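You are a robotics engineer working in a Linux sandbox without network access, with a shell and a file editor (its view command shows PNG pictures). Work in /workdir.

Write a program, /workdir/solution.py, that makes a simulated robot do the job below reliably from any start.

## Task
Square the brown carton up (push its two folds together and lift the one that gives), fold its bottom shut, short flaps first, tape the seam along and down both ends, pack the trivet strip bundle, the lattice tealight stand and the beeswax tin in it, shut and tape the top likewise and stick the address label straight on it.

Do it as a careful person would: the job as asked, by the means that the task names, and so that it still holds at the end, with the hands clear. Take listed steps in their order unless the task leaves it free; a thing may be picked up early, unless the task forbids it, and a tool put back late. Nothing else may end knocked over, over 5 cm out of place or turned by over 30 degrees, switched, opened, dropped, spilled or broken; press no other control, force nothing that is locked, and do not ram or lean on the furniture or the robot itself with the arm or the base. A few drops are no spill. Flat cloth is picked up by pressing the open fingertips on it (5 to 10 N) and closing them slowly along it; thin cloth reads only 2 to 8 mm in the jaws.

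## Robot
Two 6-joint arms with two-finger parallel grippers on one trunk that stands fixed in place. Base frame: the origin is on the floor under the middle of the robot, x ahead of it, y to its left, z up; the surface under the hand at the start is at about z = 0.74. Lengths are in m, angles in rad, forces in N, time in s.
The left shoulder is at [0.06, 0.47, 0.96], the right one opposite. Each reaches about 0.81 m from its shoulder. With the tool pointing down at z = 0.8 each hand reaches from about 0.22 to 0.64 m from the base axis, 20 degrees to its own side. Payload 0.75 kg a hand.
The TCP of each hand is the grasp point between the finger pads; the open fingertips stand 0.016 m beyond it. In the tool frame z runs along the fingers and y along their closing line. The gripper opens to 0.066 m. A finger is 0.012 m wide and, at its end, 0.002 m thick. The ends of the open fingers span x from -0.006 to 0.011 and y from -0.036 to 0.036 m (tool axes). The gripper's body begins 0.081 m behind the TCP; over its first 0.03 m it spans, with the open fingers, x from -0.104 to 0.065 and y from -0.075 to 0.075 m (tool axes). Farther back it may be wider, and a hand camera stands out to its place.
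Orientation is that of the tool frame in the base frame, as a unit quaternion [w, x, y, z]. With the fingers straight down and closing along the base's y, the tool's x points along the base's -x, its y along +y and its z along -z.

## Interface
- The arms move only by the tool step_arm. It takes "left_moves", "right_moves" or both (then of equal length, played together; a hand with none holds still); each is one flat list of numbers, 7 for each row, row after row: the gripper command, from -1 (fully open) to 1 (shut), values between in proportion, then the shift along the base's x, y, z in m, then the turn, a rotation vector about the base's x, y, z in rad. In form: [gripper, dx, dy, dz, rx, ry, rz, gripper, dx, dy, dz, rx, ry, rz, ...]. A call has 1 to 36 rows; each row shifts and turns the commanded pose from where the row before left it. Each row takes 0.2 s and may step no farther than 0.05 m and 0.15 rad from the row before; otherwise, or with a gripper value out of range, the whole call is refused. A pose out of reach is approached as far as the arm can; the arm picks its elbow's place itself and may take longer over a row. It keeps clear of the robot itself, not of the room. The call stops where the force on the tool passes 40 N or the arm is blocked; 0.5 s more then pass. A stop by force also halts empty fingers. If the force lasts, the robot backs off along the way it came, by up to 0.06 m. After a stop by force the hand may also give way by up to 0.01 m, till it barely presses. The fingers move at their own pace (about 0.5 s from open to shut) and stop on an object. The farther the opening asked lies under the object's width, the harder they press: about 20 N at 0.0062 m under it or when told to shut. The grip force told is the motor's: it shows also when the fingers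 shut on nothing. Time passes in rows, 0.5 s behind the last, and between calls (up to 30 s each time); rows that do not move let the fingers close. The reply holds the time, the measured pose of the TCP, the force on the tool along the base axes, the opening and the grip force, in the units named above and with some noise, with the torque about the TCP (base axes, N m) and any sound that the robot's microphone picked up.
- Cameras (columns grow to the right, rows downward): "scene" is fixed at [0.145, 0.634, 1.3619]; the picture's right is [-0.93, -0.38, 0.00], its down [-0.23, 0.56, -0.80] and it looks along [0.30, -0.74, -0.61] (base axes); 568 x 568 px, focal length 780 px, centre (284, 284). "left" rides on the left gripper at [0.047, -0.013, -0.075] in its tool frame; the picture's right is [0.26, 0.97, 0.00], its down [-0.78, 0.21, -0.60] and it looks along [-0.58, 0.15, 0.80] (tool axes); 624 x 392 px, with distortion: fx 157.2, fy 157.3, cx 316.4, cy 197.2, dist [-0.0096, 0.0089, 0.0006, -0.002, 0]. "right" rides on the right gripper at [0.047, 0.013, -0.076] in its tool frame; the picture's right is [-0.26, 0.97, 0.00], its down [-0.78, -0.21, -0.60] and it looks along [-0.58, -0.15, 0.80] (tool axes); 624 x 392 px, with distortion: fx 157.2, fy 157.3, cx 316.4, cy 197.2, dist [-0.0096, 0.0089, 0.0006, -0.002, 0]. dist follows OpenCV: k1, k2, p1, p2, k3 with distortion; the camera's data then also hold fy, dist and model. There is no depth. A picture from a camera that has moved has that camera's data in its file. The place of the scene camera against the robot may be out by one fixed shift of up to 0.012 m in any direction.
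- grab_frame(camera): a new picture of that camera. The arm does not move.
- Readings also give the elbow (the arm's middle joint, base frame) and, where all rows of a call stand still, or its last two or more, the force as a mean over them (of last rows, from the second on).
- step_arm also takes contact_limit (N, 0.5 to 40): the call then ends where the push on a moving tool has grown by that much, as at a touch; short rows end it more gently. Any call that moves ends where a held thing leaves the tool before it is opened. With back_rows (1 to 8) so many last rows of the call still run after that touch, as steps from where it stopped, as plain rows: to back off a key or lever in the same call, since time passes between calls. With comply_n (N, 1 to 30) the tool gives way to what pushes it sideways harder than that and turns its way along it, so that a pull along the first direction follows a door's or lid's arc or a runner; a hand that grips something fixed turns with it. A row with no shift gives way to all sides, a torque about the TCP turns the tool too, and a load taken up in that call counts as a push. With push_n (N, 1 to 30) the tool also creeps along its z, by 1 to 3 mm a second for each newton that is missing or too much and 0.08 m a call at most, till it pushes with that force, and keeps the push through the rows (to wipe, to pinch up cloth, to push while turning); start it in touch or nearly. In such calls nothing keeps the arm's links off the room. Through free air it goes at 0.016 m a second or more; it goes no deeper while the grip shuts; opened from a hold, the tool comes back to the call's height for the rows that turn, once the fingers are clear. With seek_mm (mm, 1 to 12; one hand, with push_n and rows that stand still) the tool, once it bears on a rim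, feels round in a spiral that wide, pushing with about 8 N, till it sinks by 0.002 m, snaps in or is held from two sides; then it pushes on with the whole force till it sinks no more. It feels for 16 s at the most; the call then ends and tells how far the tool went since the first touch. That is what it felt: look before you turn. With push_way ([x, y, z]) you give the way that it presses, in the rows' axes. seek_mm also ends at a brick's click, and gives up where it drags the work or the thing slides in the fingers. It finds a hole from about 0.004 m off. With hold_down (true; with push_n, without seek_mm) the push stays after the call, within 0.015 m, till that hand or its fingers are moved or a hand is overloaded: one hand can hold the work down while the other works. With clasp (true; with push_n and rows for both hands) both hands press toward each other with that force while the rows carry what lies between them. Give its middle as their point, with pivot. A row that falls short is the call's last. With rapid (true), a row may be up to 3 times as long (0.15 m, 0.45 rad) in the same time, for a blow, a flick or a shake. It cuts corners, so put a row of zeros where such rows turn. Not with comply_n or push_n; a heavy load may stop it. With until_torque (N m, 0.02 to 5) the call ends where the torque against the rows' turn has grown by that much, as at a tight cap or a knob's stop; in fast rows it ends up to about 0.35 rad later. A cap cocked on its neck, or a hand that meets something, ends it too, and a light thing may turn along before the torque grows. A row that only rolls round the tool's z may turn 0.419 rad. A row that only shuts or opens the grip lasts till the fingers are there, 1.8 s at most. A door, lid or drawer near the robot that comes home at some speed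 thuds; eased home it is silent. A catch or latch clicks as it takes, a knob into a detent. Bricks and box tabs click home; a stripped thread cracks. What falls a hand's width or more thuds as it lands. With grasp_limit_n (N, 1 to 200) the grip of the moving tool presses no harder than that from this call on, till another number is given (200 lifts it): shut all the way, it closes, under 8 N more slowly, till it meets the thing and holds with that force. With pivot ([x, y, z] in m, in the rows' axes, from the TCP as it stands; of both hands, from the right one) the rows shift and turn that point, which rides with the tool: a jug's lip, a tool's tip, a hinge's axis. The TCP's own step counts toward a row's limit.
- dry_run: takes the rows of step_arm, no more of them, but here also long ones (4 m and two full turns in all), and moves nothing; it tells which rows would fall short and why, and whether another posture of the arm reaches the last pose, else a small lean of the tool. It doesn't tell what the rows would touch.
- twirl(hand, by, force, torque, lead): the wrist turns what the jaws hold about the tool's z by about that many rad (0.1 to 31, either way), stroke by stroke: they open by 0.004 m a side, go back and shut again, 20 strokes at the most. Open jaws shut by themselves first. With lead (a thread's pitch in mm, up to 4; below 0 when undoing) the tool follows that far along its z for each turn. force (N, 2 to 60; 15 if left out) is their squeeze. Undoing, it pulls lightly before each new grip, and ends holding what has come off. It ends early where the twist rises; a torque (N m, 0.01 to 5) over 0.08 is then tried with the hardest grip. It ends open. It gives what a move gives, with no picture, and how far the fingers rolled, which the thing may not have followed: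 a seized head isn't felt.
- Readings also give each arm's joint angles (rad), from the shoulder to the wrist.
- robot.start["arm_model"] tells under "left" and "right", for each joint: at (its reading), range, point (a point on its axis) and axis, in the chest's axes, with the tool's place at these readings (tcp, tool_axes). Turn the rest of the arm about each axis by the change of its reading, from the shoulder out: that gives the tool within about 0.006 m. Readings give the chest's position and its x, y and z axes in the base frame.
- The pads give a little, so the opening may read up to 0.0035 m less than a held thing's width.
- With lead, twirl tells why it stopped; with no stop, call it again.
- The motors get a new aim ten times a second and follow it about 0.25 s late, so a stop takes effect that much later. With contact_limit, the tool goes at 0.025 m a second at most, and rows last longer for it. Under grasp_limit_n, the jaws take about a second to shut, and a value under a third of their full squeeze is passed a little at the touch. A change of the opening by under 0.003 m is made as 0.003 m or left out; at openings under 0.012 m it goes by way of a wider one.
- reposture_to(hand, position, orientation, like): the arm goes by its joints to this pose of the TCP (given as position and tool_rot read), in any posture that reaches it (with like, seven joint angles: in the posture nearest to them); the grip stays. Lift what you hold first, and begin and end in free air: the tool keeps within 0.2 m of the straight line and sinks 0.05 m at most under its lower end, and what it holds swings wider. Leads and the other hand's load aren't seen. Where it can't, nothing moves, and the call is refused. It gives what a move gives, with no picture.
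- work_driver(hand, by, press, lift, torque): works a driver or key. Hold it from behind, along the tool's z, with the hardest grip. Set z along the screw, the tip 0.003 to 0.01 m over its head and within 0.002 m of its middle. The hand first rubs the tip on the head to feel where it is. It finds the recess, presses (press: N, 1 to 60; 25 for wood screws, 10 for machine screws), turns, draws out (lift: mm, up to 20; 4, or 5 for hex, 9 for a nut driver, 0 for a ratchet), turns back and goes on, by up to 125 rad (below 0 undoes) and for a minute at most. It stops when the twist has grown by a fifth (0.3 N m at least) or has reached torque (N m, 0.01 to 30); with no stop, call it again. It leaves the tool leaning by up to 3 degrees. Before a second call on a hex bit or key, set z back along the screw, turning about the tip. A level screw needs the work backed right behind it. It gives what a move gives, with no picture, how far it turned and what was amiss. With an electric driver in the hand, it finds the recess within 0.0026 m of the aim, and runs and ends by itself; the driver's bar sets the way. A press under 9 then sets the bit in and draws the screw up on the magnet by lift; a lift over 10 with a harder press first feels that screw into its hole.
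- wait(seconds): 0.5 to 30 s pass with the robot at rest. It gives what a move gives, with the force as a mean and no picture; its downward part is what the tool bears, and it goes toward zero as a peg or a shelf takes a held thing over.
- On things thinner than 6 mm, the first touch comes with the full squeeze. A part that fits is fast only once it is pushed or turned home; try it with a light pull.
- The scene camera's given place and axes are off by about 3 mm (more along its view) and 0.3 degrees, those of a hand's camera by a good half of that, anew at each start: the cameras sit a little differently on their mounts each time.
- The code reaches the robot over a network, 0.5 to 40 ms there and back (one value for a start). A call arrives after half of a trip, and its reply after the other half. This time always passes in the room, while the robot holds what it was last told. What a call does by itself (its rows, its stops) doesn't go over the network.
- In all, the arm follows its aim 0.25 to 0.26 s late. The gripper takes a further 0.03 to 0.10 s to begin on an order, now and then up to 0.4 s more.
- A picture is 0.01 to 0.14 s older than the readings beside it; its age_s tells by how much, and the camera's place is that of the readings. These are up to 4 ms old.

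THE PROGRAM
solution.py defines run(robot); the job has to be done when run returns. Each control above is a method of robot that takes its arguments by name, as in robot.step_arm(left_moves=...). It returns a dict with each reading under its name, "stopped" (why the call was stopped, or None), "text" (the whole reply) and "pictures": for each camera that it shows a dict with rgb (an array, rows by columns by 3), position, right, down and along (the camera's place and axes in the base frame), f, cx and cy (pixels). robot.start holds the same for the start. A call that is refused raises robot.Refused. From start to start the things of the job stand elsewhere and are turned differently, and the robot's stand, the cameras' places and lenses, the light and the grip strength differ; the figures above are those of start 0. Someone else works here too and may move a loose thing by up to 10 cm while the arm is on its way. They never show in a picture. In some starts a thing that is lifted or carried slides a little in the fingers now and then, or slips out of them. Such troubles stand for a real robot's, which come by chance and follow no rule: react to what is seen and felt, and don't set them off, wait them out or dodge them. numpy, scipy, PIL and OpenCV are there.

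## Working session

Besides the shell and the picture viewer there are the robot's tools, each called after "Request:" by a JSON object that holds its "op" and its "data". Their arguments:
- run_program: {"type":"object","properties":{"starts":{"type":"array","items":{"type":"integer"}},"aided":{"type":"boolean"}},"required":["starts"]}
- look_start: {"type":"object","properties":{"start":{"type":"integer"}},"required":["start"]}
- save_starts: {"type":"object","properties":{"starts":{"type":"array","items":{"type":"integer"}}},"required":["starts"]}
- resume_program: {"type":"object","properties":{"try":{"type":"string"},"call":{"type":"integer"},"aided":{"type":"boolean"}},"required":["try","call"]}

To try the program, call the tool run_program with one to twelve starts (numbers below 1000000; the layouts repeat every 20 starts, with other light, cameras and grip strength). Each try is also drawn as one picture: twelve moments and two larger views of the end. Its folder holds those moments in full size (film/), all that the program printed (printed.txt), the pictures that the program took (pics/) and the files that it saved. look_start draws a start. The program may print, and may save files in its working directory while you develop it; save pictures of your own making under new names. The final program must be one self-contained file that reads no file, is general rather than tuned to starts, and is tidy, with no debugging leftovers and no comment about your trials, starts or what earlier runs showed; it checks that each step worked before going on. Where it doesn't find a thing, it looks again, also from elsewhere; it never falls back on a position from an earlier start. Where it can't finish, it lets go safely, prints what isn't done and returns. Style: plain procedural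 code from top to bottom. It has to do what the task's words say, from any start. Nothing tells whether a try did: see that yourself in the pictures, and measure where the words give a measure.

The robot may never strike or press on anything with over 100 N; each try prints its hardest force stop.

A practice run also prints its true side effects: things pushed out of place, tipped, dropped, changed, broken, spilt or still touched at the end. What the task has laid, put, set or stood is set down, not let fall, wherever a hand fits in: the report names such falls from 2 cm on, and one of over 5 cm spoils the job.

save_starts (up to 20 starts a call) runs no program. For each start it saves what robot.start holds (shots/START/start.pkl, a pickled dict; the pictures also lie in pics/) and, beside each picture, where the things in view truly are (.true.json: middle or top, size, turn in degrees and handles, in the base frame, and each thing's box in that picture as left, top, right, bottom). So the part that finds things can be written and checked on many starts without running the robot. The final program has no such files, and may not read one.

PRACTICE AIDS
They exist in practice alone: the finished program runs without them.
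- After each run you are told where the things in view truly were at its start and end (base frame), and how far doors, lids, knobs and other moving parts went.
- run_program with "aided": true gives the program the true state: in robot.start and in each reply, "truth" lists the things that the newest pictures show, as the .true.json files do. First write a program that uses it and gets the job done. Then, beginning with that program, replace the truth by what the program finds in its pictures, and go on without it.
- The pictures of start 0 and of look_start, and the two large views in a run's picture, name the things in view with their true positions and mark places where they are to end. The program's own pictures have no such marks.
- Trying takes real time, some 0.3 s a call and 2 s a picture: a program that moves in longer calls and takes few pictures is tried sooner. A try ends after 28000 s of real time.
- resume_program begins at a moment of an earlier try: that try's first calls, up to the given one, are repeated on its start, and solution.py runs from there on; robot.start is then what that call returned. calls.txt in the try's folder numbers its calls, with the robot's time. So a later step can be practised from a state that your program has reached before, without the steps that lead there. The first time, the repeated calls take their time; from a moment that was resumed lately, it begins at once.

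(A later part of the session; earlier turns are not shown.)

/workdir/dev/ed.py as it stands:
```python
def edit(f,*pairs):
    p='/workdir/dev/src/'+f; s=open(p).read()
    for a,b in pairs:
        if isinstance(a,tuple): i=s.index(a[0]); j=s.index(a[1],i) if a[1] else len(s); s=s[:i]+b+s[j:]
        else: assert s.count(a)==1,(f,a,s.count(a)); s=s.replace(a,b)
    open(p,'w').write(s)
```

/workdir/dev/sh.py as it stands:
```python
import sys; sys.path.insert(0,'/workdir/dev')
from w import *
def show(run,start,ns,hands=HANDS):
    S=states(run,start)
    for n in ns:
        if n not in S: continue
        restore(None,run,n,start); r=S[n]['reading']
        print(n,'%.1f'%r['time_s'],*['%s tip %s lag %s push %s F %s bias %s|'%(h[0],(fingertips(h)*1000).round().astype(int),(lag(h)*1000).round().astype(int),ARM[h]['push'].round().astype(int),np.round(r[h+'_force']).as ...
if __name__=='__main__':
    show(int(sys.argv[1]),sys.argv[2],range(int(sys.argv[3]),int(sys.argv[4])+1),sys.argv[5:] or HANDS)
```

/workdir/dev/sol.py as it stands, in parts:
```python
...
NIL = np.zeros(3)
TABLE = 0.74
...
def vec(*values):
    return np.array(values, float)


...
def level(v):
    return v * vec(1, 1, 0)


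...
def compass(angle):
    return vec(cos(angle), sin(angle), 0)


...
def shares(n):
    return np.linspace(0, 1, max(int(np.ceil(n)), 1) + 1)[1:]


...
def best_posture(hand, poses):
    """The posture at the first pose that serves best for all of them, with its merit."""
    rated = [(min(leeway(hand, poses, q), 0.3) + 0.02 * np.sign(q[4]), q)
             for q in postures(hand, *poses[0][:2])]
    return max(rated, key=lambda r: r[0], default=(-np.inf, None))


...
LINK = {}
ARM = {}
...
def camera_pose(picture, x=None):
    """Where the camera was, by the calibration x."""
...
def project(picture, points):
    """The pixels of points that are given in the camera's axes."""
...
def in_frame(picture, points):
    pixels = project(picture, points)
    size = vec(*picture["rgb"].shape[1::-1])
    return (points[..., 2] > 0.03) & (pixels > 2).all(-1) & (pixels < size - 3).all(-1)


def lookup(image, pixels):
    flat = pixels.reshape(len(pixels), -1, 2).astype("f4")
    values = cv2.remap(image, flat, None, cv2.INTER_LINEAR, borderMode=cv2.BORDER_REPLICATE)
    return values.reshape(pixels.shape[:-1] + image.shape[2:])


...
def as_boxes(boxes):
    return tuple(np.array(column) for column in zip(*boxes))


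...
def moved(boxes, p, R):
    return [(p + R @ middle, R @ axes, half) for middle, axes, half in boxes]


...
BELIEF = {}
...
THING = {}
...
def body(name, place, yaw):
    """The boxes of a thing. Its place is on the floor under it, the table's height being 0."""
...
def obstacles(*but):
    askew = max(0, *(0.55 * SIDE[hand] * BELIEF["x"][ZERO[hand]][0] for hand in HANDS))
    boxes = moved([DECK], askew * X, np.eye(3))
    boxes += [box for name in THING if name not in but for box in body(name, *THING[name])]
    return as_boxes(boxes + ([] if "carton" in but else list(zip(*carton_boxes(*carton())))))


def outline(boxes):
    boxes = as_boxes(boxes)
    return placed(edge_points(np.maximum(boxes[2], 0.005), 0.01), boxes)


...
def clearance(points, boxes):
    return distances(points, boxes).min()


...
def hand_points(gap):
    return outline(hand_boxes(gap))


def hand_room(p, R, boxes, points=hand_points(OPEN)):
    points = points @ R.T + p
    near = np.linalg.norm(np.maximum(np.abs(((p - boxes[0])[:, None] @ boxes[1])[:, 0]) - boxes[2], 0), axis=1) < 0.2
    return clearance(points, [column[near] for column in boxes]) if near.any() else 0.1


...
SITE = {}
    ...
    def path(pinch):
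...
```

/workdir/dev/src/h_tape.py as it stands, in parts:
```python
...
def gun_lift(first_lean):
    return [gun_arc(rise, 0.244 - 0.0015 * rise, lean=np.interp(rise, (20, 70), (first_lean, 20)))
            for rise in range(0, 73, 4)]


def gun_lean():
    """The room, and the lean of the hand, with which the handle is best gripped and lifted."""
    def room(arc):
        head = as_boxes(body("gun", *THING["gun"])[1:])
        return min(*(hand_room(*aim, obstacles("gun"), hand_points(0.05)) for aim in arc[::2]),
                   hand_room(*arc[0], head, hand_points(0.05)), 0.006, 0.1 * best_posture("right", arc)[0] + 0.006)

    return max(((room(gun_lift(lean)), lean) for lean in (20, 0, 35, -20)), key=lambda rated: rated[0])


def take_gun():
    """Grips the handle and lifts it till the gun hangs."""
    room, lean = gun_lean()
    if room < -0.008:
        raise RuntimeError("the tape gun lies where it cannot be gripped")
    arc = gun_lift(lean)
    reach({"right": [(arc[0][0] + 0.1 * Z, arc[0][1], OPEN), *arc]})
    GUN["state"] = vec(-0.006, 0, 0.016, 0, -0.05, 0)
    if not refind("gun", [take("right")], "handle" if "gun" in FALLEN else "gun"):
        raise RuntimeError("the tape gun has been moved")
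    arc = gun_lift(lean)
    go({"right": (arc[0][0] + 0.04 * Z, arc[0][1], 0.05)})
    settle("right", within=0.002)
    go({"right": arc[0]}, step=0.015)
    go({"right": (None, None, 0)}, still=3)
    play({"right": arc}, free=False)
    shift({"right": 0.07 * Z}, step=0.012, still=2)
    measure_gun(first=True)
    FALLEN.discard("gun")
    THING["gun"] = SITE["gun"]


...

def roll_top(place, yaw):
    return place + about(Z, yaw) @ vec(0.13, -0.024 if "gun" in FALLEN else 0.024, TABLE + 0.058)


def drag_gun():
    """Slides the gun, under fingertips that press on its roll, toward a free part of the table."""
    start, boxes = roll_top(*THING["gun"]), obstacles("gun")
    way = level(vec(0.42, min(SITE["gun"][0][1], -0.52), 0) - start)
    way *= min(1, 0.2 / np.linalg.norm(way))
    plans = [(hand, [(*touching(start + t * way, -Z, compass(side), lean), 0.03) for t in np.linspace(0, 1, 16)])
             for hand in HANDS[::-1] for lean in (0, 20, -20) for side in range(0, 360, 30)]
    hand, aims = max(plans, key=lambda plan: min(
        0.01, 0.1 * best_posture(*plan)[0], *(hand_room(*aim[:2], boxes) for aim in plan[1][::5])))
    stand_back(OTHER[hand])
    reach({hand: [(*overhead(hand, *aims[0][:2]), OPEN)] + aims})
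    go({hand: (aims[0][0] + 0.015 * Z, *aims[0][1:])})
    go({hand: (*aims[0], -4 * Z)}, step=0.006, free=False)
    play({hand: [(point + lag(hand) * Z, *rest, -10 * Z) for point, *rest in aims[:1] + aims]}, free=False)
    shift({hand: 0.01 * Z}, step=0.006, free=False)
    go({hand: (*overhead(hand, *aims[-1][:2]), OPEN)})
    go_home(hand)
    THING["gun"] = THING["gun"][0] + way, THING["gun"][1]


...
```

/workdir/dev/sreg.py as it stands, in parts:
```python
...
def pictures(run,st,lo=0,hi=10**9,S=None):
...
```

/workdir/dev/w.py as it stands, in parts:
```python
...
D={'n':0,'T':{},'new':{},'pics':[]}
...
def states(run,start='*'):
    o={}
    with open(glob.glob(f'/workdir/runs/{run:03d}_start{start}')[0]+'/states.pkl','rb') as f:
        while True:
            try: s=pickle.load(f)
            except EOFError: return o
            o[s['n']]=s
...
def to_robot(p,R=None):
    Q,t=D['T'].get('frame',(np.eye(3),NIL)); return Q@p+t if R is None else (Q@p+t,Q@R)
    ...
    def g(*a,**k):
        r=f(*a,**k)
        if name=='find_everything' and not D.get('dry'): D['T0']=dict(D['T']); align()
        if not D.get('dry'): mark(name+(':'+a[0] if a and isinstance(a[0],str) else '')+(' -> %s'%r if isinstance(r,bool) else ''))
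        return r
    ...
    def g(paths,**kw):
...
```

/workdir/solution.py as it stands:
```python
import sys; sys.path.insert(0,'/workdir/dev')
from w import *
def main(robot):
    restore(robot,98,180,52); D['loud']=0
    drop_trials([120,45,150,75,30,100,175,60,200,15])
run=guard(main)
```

View /workdir/runs/100_start52/film.png

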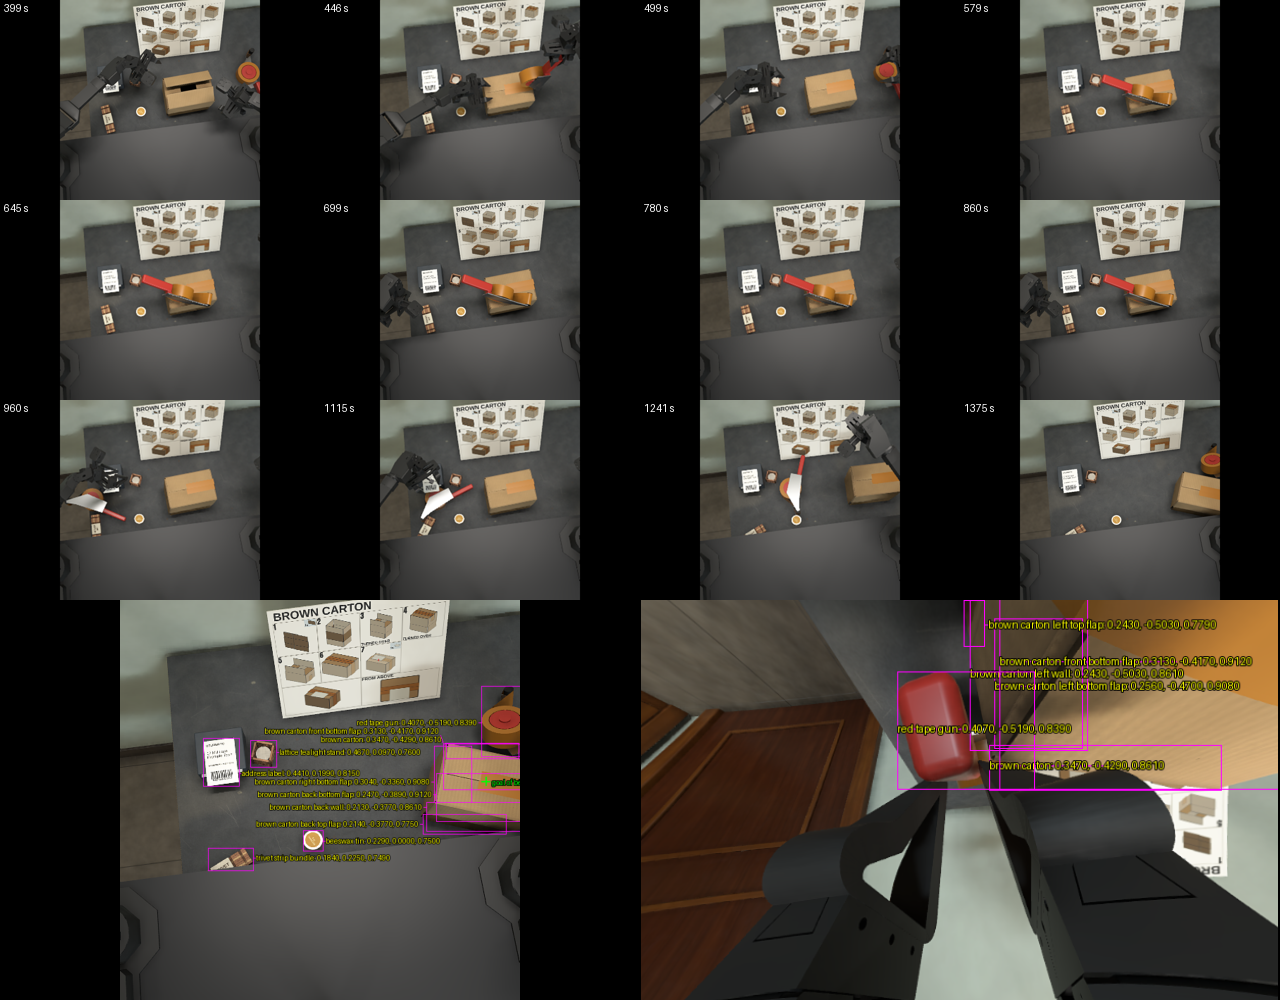

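```bash
cd /workdir && for f in $(grep -l "left the tool" runs/*/printed.txt); do d=$(dirname $f); echo "$d: $(grep -A3 'STOP.*left the tool' $f | grep -o "STOP [0-9]* step_arm stopped in row [0-9]* ([a-z]* hand)\|('tape_[a-z]*', [0-9]*)\|('take_gun\|('put_gun\|put [a-z]* [a-z]*\|ABORT.*" | cut -c1-260 | sed 's/step_arm stopped in//' | tr '\n' ' ')"; done; echo; echo runs with gun held:; for f in runs/*/printed.txt; do n=$(grep -c "MARK tape_half" $f); [ $n -gt 0 ] && echo -n "$(dirname $f | cut -d/ -f2 | sed s/_start/\\//):$n "; done
```

```text
runs/079_start35: STOP 460  row 5 (left hand) STOP 526  row 5 (left hand) 
runs/087_start46: STOP 249  row 2 (right hand) ('tape_half', 1852) ('tape_down', 1822) 
runs/089_start35: STOP 209  row 6 (right hand) ('tape_half', 1888) ('take_gun STOP 331  row 1 (right hand) ('tape_half', 1893) ('tape_down', 1860) 
runs/091_start48: STOP 45  row 1 (left hand) put left trivet 
runs/091_start49: STOP 397  row 20 (left hand) put left trivet 
runs/098_start51: STOP 73  row 2 (left hand) put left stand STOP 275  row 6 (right hand) ('tape_half', 1958) ('tape_down', 1919) 

runs with gun held:
085/41:2 085/42:2 086/41:4 086/50:2 087/25:2 087/32:4 087/43:4 087/47:2 087/50:2 089/25:2 089/35:1 089/44:2 089/46:4 089/47:2 091/25:2 091/44:4 091/47:4 091/49:2 091/50:4 098/25:4 098/35:4 098/48:4 098/49:4 098/52:4 
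```

```bash
cd /workdir && dev/f 87 46 | grep -B7 "STOP 249" | cut -c1-120; dev/f 89 35 | grep -B7 "STOP 331" | cut -c1-120;  dev/f 98 52 | grep -B9 "MARK tape_half" | cut -c1-100 | head -22; python3 dev/sh.py 98 51 268 276 right;  python3 - <<'EOF'
import sys; sys.path.insert(0,'/workdir/dev')
from w import *
for r,s,ns in ((98,51,range(258,277)),(89,35,range(322,332)),(87,46,range(240,250))):
    S=states(r,s); print(r,s,[(n,round(S[n]['reading']['right_finger_gap']*1000,1),S[n]['reading']['right_grip_force']) for n in ns])
EOF
```

```text
hold_flaps n=232 0.320 -0.168 0.861 yaw 92 c 89 f 1 2 0 -0 52 87 52 88 | err 1 -1 -1 a 0.4 c 0
hold_flaps n=237 0.323 -0.168 0.860 yaw 92 c 89 f 1 2 0 -0 90 90 90 90 | err 2 -0 -1 a 0.2 c 0
gun n=239 h [-7 0 15] swing -5 twist -1 err [-4 0 -2]
 heard 241 rip
 heard 243 rip rip rip
gun n=248 h [-9 1 18] swing -6 twist -1 err [-3 -2 -5]
 heard 249 snap
 STOP 249 step_arm stopped in row 2 right hand: the held thing left the tool; the commanded pose is now the measured one
gun n=309 h [-10 -0 18] swing -1 twist -1 err [-2 3 1]
hold_flaps n=314 0.319 -0.169 0.862 yaw -85 c 88 f 1 0 0 0 90 90 90 90 | err -2 0 1 a 0.3 c 0
hold_flaps n=319 0.322 -0.171 0.861 yaw -85 c 88 f 1 0 0 1 90 90 90 90 | err -1 2 0 a 0.4 c 0
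gun n=321 h [-11 0 18] swing 2 twist -1 err [0 3 0]
 heard 326 rip
 heard 327 rip rip rip
 heard 331 snap thud
 STOP 331 step_arm stopped in row 1 right hand: the held thing left the tool; the commanded pose is now the measured one
gun n=212 h [-11 0 18] swing -9 twist -1 err [0 -2 -3]
 heard 214 rip
gun n=216 h [-11 0 18] swing -9 twist -6 err [1 -2 -3]
 heard 220 rip
gun n=222 h [-10 0 17] swing -9 twist -7 err [1 -0 -3]
 heard 223 rip rip
 heard 225 snap
tape_half n=227 0.321 -0.160 0.860 yaw 94 c 89 f 1 1 0 -0 90 90 90 90 | err 0 0 -1 a 0.6 c 0
 tape [0.8 0.78 0.75 0.75 0.69 0.65 0.68 0.6 0.58]
MARK tape_half call 233 t 487.0
--
gun n=288 h [-11 0 17] swing -9 twist -1 err [2 -3 -3]
 heard 291 rip
gun n=292 h [-10 1 17] swing -10 twist -6 err [1 -1 -3]
 heard 294 rip
gun n=296 h [-11 0 17] swing -10 twist -7 err [3 -0 -3]
 heard 297 rip rip
 heard 299 snap
tape_half n=301 0.324 -0.162 0.861 yaw -84 c 89 f 1 -0 0 1 90 90 90 90 | err -0 1 -1 a 0.7 c 0
 tape [0.79 0.78 0.77 0.73 0.68 0.66 0.66 0.6 0.55]
MARK tape_half call 307 t 617.1
--
268 580.7 r tip [ 313 -223 1190] lag [-1  3 -1] push [0 0 0] F [ -6  -5 -12] bias [-2 -8  0]|
269 582.2 r tip [ 316 -202 1170] lag [ 1  1 -4] push [0 0 0] F [5 2 2] bias [-2 -8  0]|
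270 583.1 r tip [ 315 -203 1174] lag [0 0 1] push [0 0 0] F [ 3  1 -6] bias [ -1 -12  -4]|
271 584.3 r tip [ 313 -204 1164] lag [-2 -1  3] push [ 0  0 -2] F [6 4 6] bias [ -1 -12  -4]|
272 585.4 r tip [ 313 -204 1164] lag [-2 -1  3] push [ 0  0 -8] F [ 4  3 11] bias [ -1 -12  -4]|
273 591.8 r tip [ 318 -305 1159] lag [ 1  0 -7] push [ 0  0 -8] F [6 4 2] bias [ -1 -12  -4]|
274 593.7 r tip [ 318 -364 1162] lag [-1 -1 -1] push [0 0 0] F [7 2 2] bias [ -1 -12  -4]|
275 595.9 r tip [ 320 -480 1096] lag [-4 11  7] push [0 0 0] F [ 1 -1  0] bias [ -1 -12  -4]|
276 597.4 r tip [ 320 -480 1096] lag [0 0 0] push [0 0 0] F [ 0  0 -1] bias [ -1 -12  -4]|
98 51 [(258, 66.0, 0.1), (259, 49.6, 0.0), (260, 49.6, 0.0), (261, 21.8, 32.9), (262, 21.8, 32.7), (263, 21.8, 33.0), (264, 21.8, 33.0), (265, 21.8, 33.3), (266, 21.8, 32.8), (267, 21.8, 33.1), (268, 21.8, 33.1), (269, 21.8, 32.8), (270, 21.8, 33.1), (271, 21.8, 33.1), (272, 21.8, 33.0), (273, 21.8, 32.7), (274, 21.8, 32.5), (275, 0.0, 19.4), (276, 0.0, 19.7)]
89 35 [(322, 21.6, 25.2), (323, 21.6, 24.9), (324, 21.6, 24.8), (325, 21.6, 25.3), (326, 21.8, 24.8), (327, 21.6, 25.1), (328, 21.6, 25.0), (329, 21.6, 25.3), (330, 26.3, 2.2), (331, 0.0, 17.3)]
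87 46 [(240, 21.8, 33.0), (241, 21.8, 33.4), (242, 21.8, 33.0), (243, 21.8, 33.2), (244, 21.8, 33.4), (245, 21.8, 32.8), (246, 21.8, 33.1), (247, 21.8, 33.2), (248, 21.8, 33.2), (249, 0.0, 24.2)]
```

```bash
cd /workdir && cat > /tmp/e4.py <<'EOF'
import sys; sys.path.insert(0,'/workdir/dev')
from ed import edit
edit('h_tape.py',
(('def gun_lean():','def take_gun'),'''def gun_lean(offset=NIL):
    """The room, and the lean of the hand, with which the handle is best gripped and lifted."""
    def room(lean):
        arc = [(p + offset, R) for p, R in gun_lift(lean)]
        return min(*(hand_room(*aim, boxes, hand_points(0.05)) for aim in arc[::2]),
                   hand_room(*arc[0], head, hand_points(0.05)), 0.006, 0.1 * best_posture("right", arc)[0] + 0.006)

    boxes, head = obstacles("gun"), as_boxes(moved(body("gun", *THING["gun"])[1:], offset, np.eye(3)))
    return max(((room(lean), lean) for lean in (20, 0, 35, -20)), key=lambda rated: rated[0])


'''),
(('def roll_top(','    plans = [(hand'),'''def drag_gun():
    """Slides the gun, under fingertips that press on its roll, to where the handle can be gripped."""
    def clear(way):
        x, y, _ = start + way
        return 0.28 < x < 0.6 and y > SITE["gun"][0][1] - 0.08 and all(
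            clearance(shape + t * way, boxes) > min(clearance(shape, boxes), 0.007) - 0.002 for t in shares(6))

    parts, boxes = body("gun", *THING["gun"]), obstacles("gun")
    start, shape = level(parts[1][0]) + (TABLE + 0.058) * Z, outline(parts)
    ways = list(filter(clear, (far * compass(angle) for far in (0.07, 0.13, 0.2) for angle in range(-90, 270, 20))))
    if not ways:
        return
    way = max(ways, key=lambda way: gun_lean(way)[0] + gun_lean(0.7 * way)[0] - 0.002 * way[1])
'''))
EOF
python3 /tmp/e4.py; dev/build; sed -i 's/drop_trials(.*/drop_trials([92,22,140,98,30,158,104,12,148,170,134,36])/' solution.py; cat > /tmp/t8.py <<'EOF'
import sys; sys.path.insert(0,'/workdir/dev')
from w import *
S=states(98,51); s=S[297]; BELIEF.update(s['BELIEF']); ARM.update(s['ARM']); THING.update(s['THING']); SITE.update(s['SITE']); LINK['reading']=s['reading']
THING['gun']=vec(0.299,-0.34,0),-113
print(gun_lean()); t=time.time()
def stop(plans,**k): print({h:(a[1][0].round(3),a[-1][0].round(3),a[1][1][:,2].round(2)) for h,a in plans.items()},time.time()-t); sys.exit()
sol.reach=stop; sol.stand_back=lambda h:0
sol.drag_gun()
EOF
python3 /tmp/t8.py
```

```text
(np.float64(0.000290223807953006), -20)
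{'right': (array([ 0.27 , -0.466,  0.814]), array([ 0.338, -0.654,  0.814]), array([-0., -0., -1.]))} 1.4802799224853516
```

Request:
{"op": "resume_program", "data": {"try": "098_start52", "call": 180, "aided": true}}

```text
start 52: the program ran to its end; ended at 1773 s after 559 calls; force stops 1, the hardest at 40 N; side effects: none; picture: runs/101_start52/film.png
truly, at the start (base frame, m): trivet strip bundle middle [0.266, 0.237, 0.749], turned 9.0 degrees; brown carton inside top [0.321, -0.133, 0.813], turned -100.0 degrees; lattice tealight stand middle [0.446, 0.078, 0.76], turned -22.0 degrees; beeswax tin middle [0.318, 0.063, 0.75], turned 94.0 degrees; address label middle [0.44, 0.2, 0.815], turned -90.0 degrees; brown carton back wall middle [0.341, -0.279, 0.751], turned to 178.0 degrees (shut 90.0, open 0.0); brown carton left wall middle [0.37, -0.106, 0.748], turned to 2.0 degrees (shut 90.0, open 0.0); brown carton front top flap middle [0.45, -0.156, 0.742], turned to 0.0 degrees (shut 90.0, open 0.0); brown carton back top flap middle [0.426, -0.294, 0.751], turned to 0.0 degrees (shut 90.0, open 0.0); brown carton left top flap middle [0.452, -0.12, 0.748], turned to 0.0 degrees (shut 90.0, open 0.0); brown carton front bottom flap middle [0.279, -0.126, 0.742], turned to 0.0 degrees (shut 90.0, open 0.0); brown carton back bottom flap middle [0.256, -0.264, 0.751], turned to 0.0 degrees (shut 90.0, open 0.0); brown carton left bottom flap middle [0.289, -0.092, 0.748], turned to 0.0 degrees (shut 90.0, open 0.0); leaflet middle [0.654, -0.17, 0.873], turned -90.0 degrees; label feeder middle [0.466, 0.2, 0.777], turned -90.0 degrees; red tape gun middle [0.369, -0.506, 0.769], turned 10.0 degrees
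truly, at the end (base frame, m): brown carton middle [0.398, -0.14, 0.861], turned 91.0 degrees; trivet strip bundle middle [0.266, 0.237, 0.749], turned 9.0 degrees; brown carton inside top [0.327, -0.141, 0.906], turned 91.0 degrees; lattice tealight stand middle [0.446, 0.078, 0.76], turned -22.0 degrees; beeswax tin middle [0.281, 0.071, 0.75], turned 63.0 degrees; address label middle [0.44, 0.2, 0.815], turned -90.0 degrees; label feeder middle [0.466, 0.2, 0.777], turned -90.0 degrees; brown carton left bottom flap middle [0.329, -0.211, 0.908], turned to 90.0 degrees (shut 90.0, open 0.0); brown carton front bottom flap middle [0.363, -0.141, 0.912], turned to 90.3 degrees (shut 90.0, open 0.0); brown carton left wall middle [0.329, -0.247, 0.861], turned to 88.7 degrees (shut 90.0, open 0.0); brown carton right wall middle [0.324, -0.033, 0.861], turned to 88.7 degrees (shut 90.0, open 0.0); brown carton right bottom flap middle [0.324, -0.069, 0.908], turned to 90.0 degrees (shut 90.0, open 0.0); brown carton back bottom flap middle [0.29, -0.139, 0.912], turned to 90.3 degrees (shut 90.0, open 0.0); red tape gun middle [0.302, -0.341, 0.827], turned -41.0 degrees; brown carton right top flap middle [0.324, -0.033, 0.779], turned to 0.0 degrees (shut 90.0, open 0.0); leaflet middle [0.656, -0.169, 0.873], turned -89.0 degrees
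truly, parts that move: brown carton back wall turns from 90 (shut) to 0 (open) degrees: 178 at the start, 91.3 to 178 on the way, 91.3 at the end; brown carton left wall turns from 90 (shut) to 0 (open) degrees: 2 at the start, 2 to 88.7 on the way, 88.7 at the end; brown carton front top flap turns from 90 (shut) to 0 (open) degrees: 0 at the start, 0 to 2.7 on the way, 1.2 at the end; brown carton back top flap turns from 90 (shut) to 0 (open) degrees: 0 at the start, -1 to 0.7 on the way, -0.1 at the end; brown carton left top flap turns from 90 (shut) to 0 (open) degrees: 0 at the start, 0 to 1.4 on the way, 1.3 at the end; brown carton front bottom flap turns from 90 (shut) to 0 (open) degrees: 0 at the start, 0 to 90.3 on the way, 90.3 at the end; brown carton back bottom flap turns from 90 (shut) to 0 (open) degrees: 0 at the start, 0 to 90.4 on the way, 90.3 at the end; brown carton left bottom flap turns from 90 (shut) to 0 (open) degrees: 0 at the start, 0 to 90.1 on the way, 90 at the end
```

```bash
cd /workdir && dev/f 101 52 | grep -v "Trying again as test\|MARK search_for\|MARK fetch\|MARK take\|MARK put\|RETRY.*follow' 297\]$" | cut -c1-190
```

```text
 STOP 207 step_arm stopped in row 5 left hand: the force on the tool passed its limit at 40 N the readings are from after the stop; the commanded pose is now the measured
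DROP 92 tape_down row 2 of 6 call 207 at [0.33 -0.42 1.14]
MARK recover call 225 t 483.6
Trying again as the tape gun has been moved.
 RETRY at call 236 ['tape_half' 2003 'take_gun' 1847]
 gun [0.411 -0.345 0.761] -89.0 'tilt' 176 'mid' [0.395 -0.438 0.767]
 found gun [0.407 -0.343 0 ] -90 FALLEN truly [0.41 -0.344 0.761] -89 176
DROP 22 take_gun row 3 of 8 call 276 at [0.41 -0.4 1.04]
 gun [0.308 -0.29 0.761] 6.0 'tilt' 176 'mid' [0.402 -0.298 0.767]
 found gun [0.306 -0.288 0 ] 4 FALLEN truly [0.307 -0.289 0.761] 6 176
MARK drag_gun call 316 t 694.8
 found gun [0.261 -0.396 0 ] 3 FALLEN truly [0.26 -0.392 0.761] 4 175
 STOP 328 step_arm None ["right hand out of reach approached as far as the arm can: row 3 row 3: the arm would meet the robot's body; short by 0.008 m and 0.017 rad"]
Trying again as a move was cut short no room.
 RETRY at call 328 ['recover' 2269 'fetch_gun' 1908 'take_gun' 1849 'go' 333 'play' 323 'follow' 297 'send' 266]
 gun [0.257 -0.382 0.761] 3.0 'tilt' 175 'mid' [0.351 -0.395 0.767]
 found gun [0.254 -0.371 0 ] 1 FALLEN truly [0.252 -0.367 0.761] 1 175
 STOP 357 step_arm None ["right hand out of reach approached as far as the arm can: row 3 row 3: the arm would meet the robot's body; short by 0.014 m and 0.0 rad"]
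Trying again as a move was cut short no room.
 RETRY at call 357 ['recover' 2269 'fetch_gun' 1908 'take_gun' 1851 'go' 333 'play' 323 'follow' 297 'send' 266]
 gun [0.25 -0.356 0.761] 0.0 'tilt' 175 'mid' [0.343 -0.374 0.767]
 found gun [0.246 -0.345 0 ] -2 FALLEN truly [0.245 -0.341 0.761] -2 176
MARK recover call 397 t 886.6
DROP 140 tape_down row 7 of 8 call 439 at [0.32 -0.51 1.1 ]
 gun [0.28 -0.314 0.908] -42.0 'tilt' 90 'mid' [0.316 -0.347 0.827]
Trying again as the gun is lost.
 RETRY at call 490 ['recover' 2269 'fetch_gun' 1903 'search_for' 1235]
 gun [0.28 -0.314 0.908] -42.0 'tilt' 90 'mid' [0.316 -0.347 0.827]
 found gun [0.163 0.073 0 ] 92 FALLEN truly [0.279 -0.313 0.908] -42 90
MARK drag_gun call 543 t 1225.0
Trying again as the gun is lost.
 RETRY at call 580 ['recover' 2269 'fetch_gun' 1907 'search_for' 1235]
 gun [0.28 -0.314 0.908] -42.0 'tilt' 90 'mid' [0.316 -0.347 0.827]
 found gun [0.161 0.085 0 ] 92 FALLEN truly [0.279 -0.313 0.908] -42 90
MARK drag_gun call 622 t 1441.6
Trying again as the gun is lost.
 RETRY at call 660 ['recover' 2269 'fetch_gun' 1907 'search_for' 1235]
 gun [0.28 -0.314 0.908] -42.0 'tilt' 90 'mid' [0.316 -0.347 0.827]
 found gun [0.282 -0.322 0 ] -19 FALLEN truly [0.279 -0.313 0.908] -42 90
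MARK drag_gun call 701 t 1660.0
FAILED 140 the gun is lost
```

View /workdir/runs/101_start52/film.png

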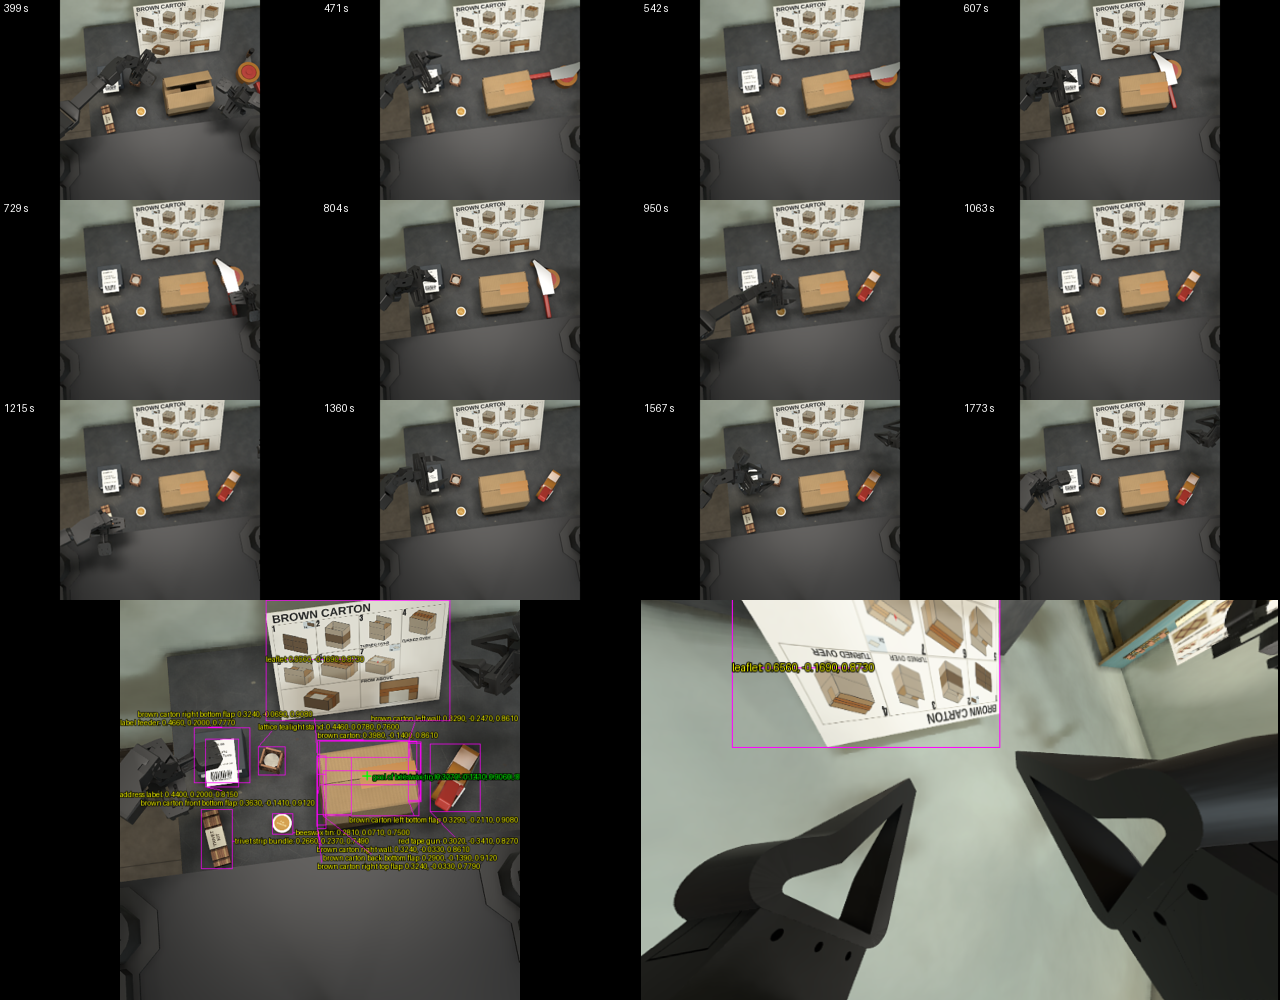

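```bash
cd /workdir && cat > /tmp/t9.py <<'EOF'
import sys; sys.path.insert(0,'/workdir/dev')
from sreg import *
from PIL import Image
for r,s,ns in ((87,46,(260,275,290)),(89,35,(225,240,345,360))):
    S=states(r,s)
    for n in ns:
        if n in S: g=S[n]['T']['red tape gun']; print(r,s,n,g['handles'][0],g['yaw'],g['tilt'])
rows=[]
for r,lo,hi in ((101,452,490),(100,275,315)):
    S=states(r,52); s=S[hi]; BELIEF.update(s['BELIEF']); THING.clear(); THING.update(s['THING']); D['T']=s['T']
    P=pictures(r,52,lo,hi,S); g=D['T']['red tape gun']; c=to_robot(np.array(g['centre'])); print(g,[p['n'] for p in P]); row=[]
    for p in P:
        eye,ax=camera_pose(p); ray=((c-eye)@ax)[None]
        if in_frame(p,ray)[0] and lookup(p['clear'],project(p,ray))[0]>.9:
            u,v=project(p,ray)[0]; k=int(np.clip(50/np.linalg.norm(ray),60,300)); row.append(cv2.resize(cv2.getRectSubPix(np.ascontiguousarray(p['rgb']),(k,k),(float(u),float(v))),(220,220),interpolation=cv2.INTER_CUBIC))
    rows.append(np.hstack((row+[row[0]*0]*6)[:6]))
Image.fromarray(np.vstack(rows)).save('/tmp/a.png')
EOF
python3 /tmp/t9.py; grep -n "^def colours" -A26 dev/sol.py
```

```text
87 46 260 [0.354, -0.511, 0.761] 108.0 176
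87 46 275 [0.354, -0.511, 0.761] 108.0 176
87 46 290 [0.354, -0.511, 0.761] 108.0 176
89 35 225 [0.483, -0.521, 0.769] 5.0 0
89 35 240 [0.338, -0.446, 1.197] 97.0 90
89 35 345 [0.327, -0.23, 1.188] 106.0 93
{'name': 'red tape gun', 'centre': [0.316, -0.347, 0.827], 'size': [0.307, 0.125, 0.058], 'yaw': -42.0, 'tilt': 90, 'foot_top_z': [0.671, 0.983], 'handles': [[0.28, -0.314, 0.908]]} [452, 453, 456, 459, 462, 465, 468, 471, 474, 477, 480, 483, 486, 489]
{'name': 'red tape gun', 'centre': [0.301, -0.087, 0.991], 'size': [0.307, 0.125, 0.058], 'yaw': -110.0, 'tilt': 90, 'foot_top_z': [0.868, 1.113], 'handles': [[0.328, -0.015, 1.047]]} [278, 281, 284, 289, 292, 295, 299, 302, 305, 308, 311, 314]
435:def colours(rgb):
436-    """Brightness and warmth, and how well each pixel fits each class of colour."""
437-    smooth = cv2.GaussianBlur(rgb.astype("f4"), (0, 0), 0.7) + 12
438-    light = np.log(smooth)
439-    tints = light[..., :2] - light[..., 1:]
440-    grey = np.vstack([tints[np.abs(tints).sum(-1) < 0.22][::16], np.zeros((1, 2), "f4")])
441-    red, yellow = np.moveaxis(tints - np.median(grey, 0), -1, 0)
442-    warmth = smooth[..., 0] - smooth[..., 2]
443-    card = np.maximum(ramp(red + yellow, 0.15, 0.27), ramp(smooth[..., 0], 255, 262) * ramp(warmth, 25, 40))
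444-    pinkness = red - yellow - np.median(np.r_[(red - yellow)[card > 0.9][::16], np.full(500, -0.1)])
445-    return {"light": smooth[..., 1], "warmth": warmth, "card": card,
446-            "red": ramp(red, 0.42, 0.55), "yellow": ramp(yellow - red, 0.15, 0.25),
447-            "wood": card * ramp(pinkness, 0.02, 0.07) * ramp(red, 0.55, 0.42),
448-            "white": ramp(light[..., 1], 4.95, 5.25) * (1 - card)}
449-
450-
451-def take(name):
452-    """A new picture, with what is needed to work out where its camera truly was."""
453-    shot = call("grab_frame", camera=name)["pictures"][name]
454-    picture = {"name": name, "rgb": shot["rgb"], **colours(shot["rgb"]), "place": vec(*shot["position"]),
455-               "axes": np.column_stack([shot["right"], shot["down"], shot["along"]]),
456-               "focal": vec(shot["f"], shot.get("fy", shot["f"])), "centre": vec(shot["cx"], shot["cy"]),
457-               "lens": shot.get("dist", np.zeros(5)),
458-               "joints": {hand: read_joints(hand) for hand in HANDS},
459-               "parts": {hand: ARM[hand]["load"] + hand_boxes(opening(hand)) for hand in HANDS}}
460-    return {**picture, "clear": unhidden(picture)}
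461-
```

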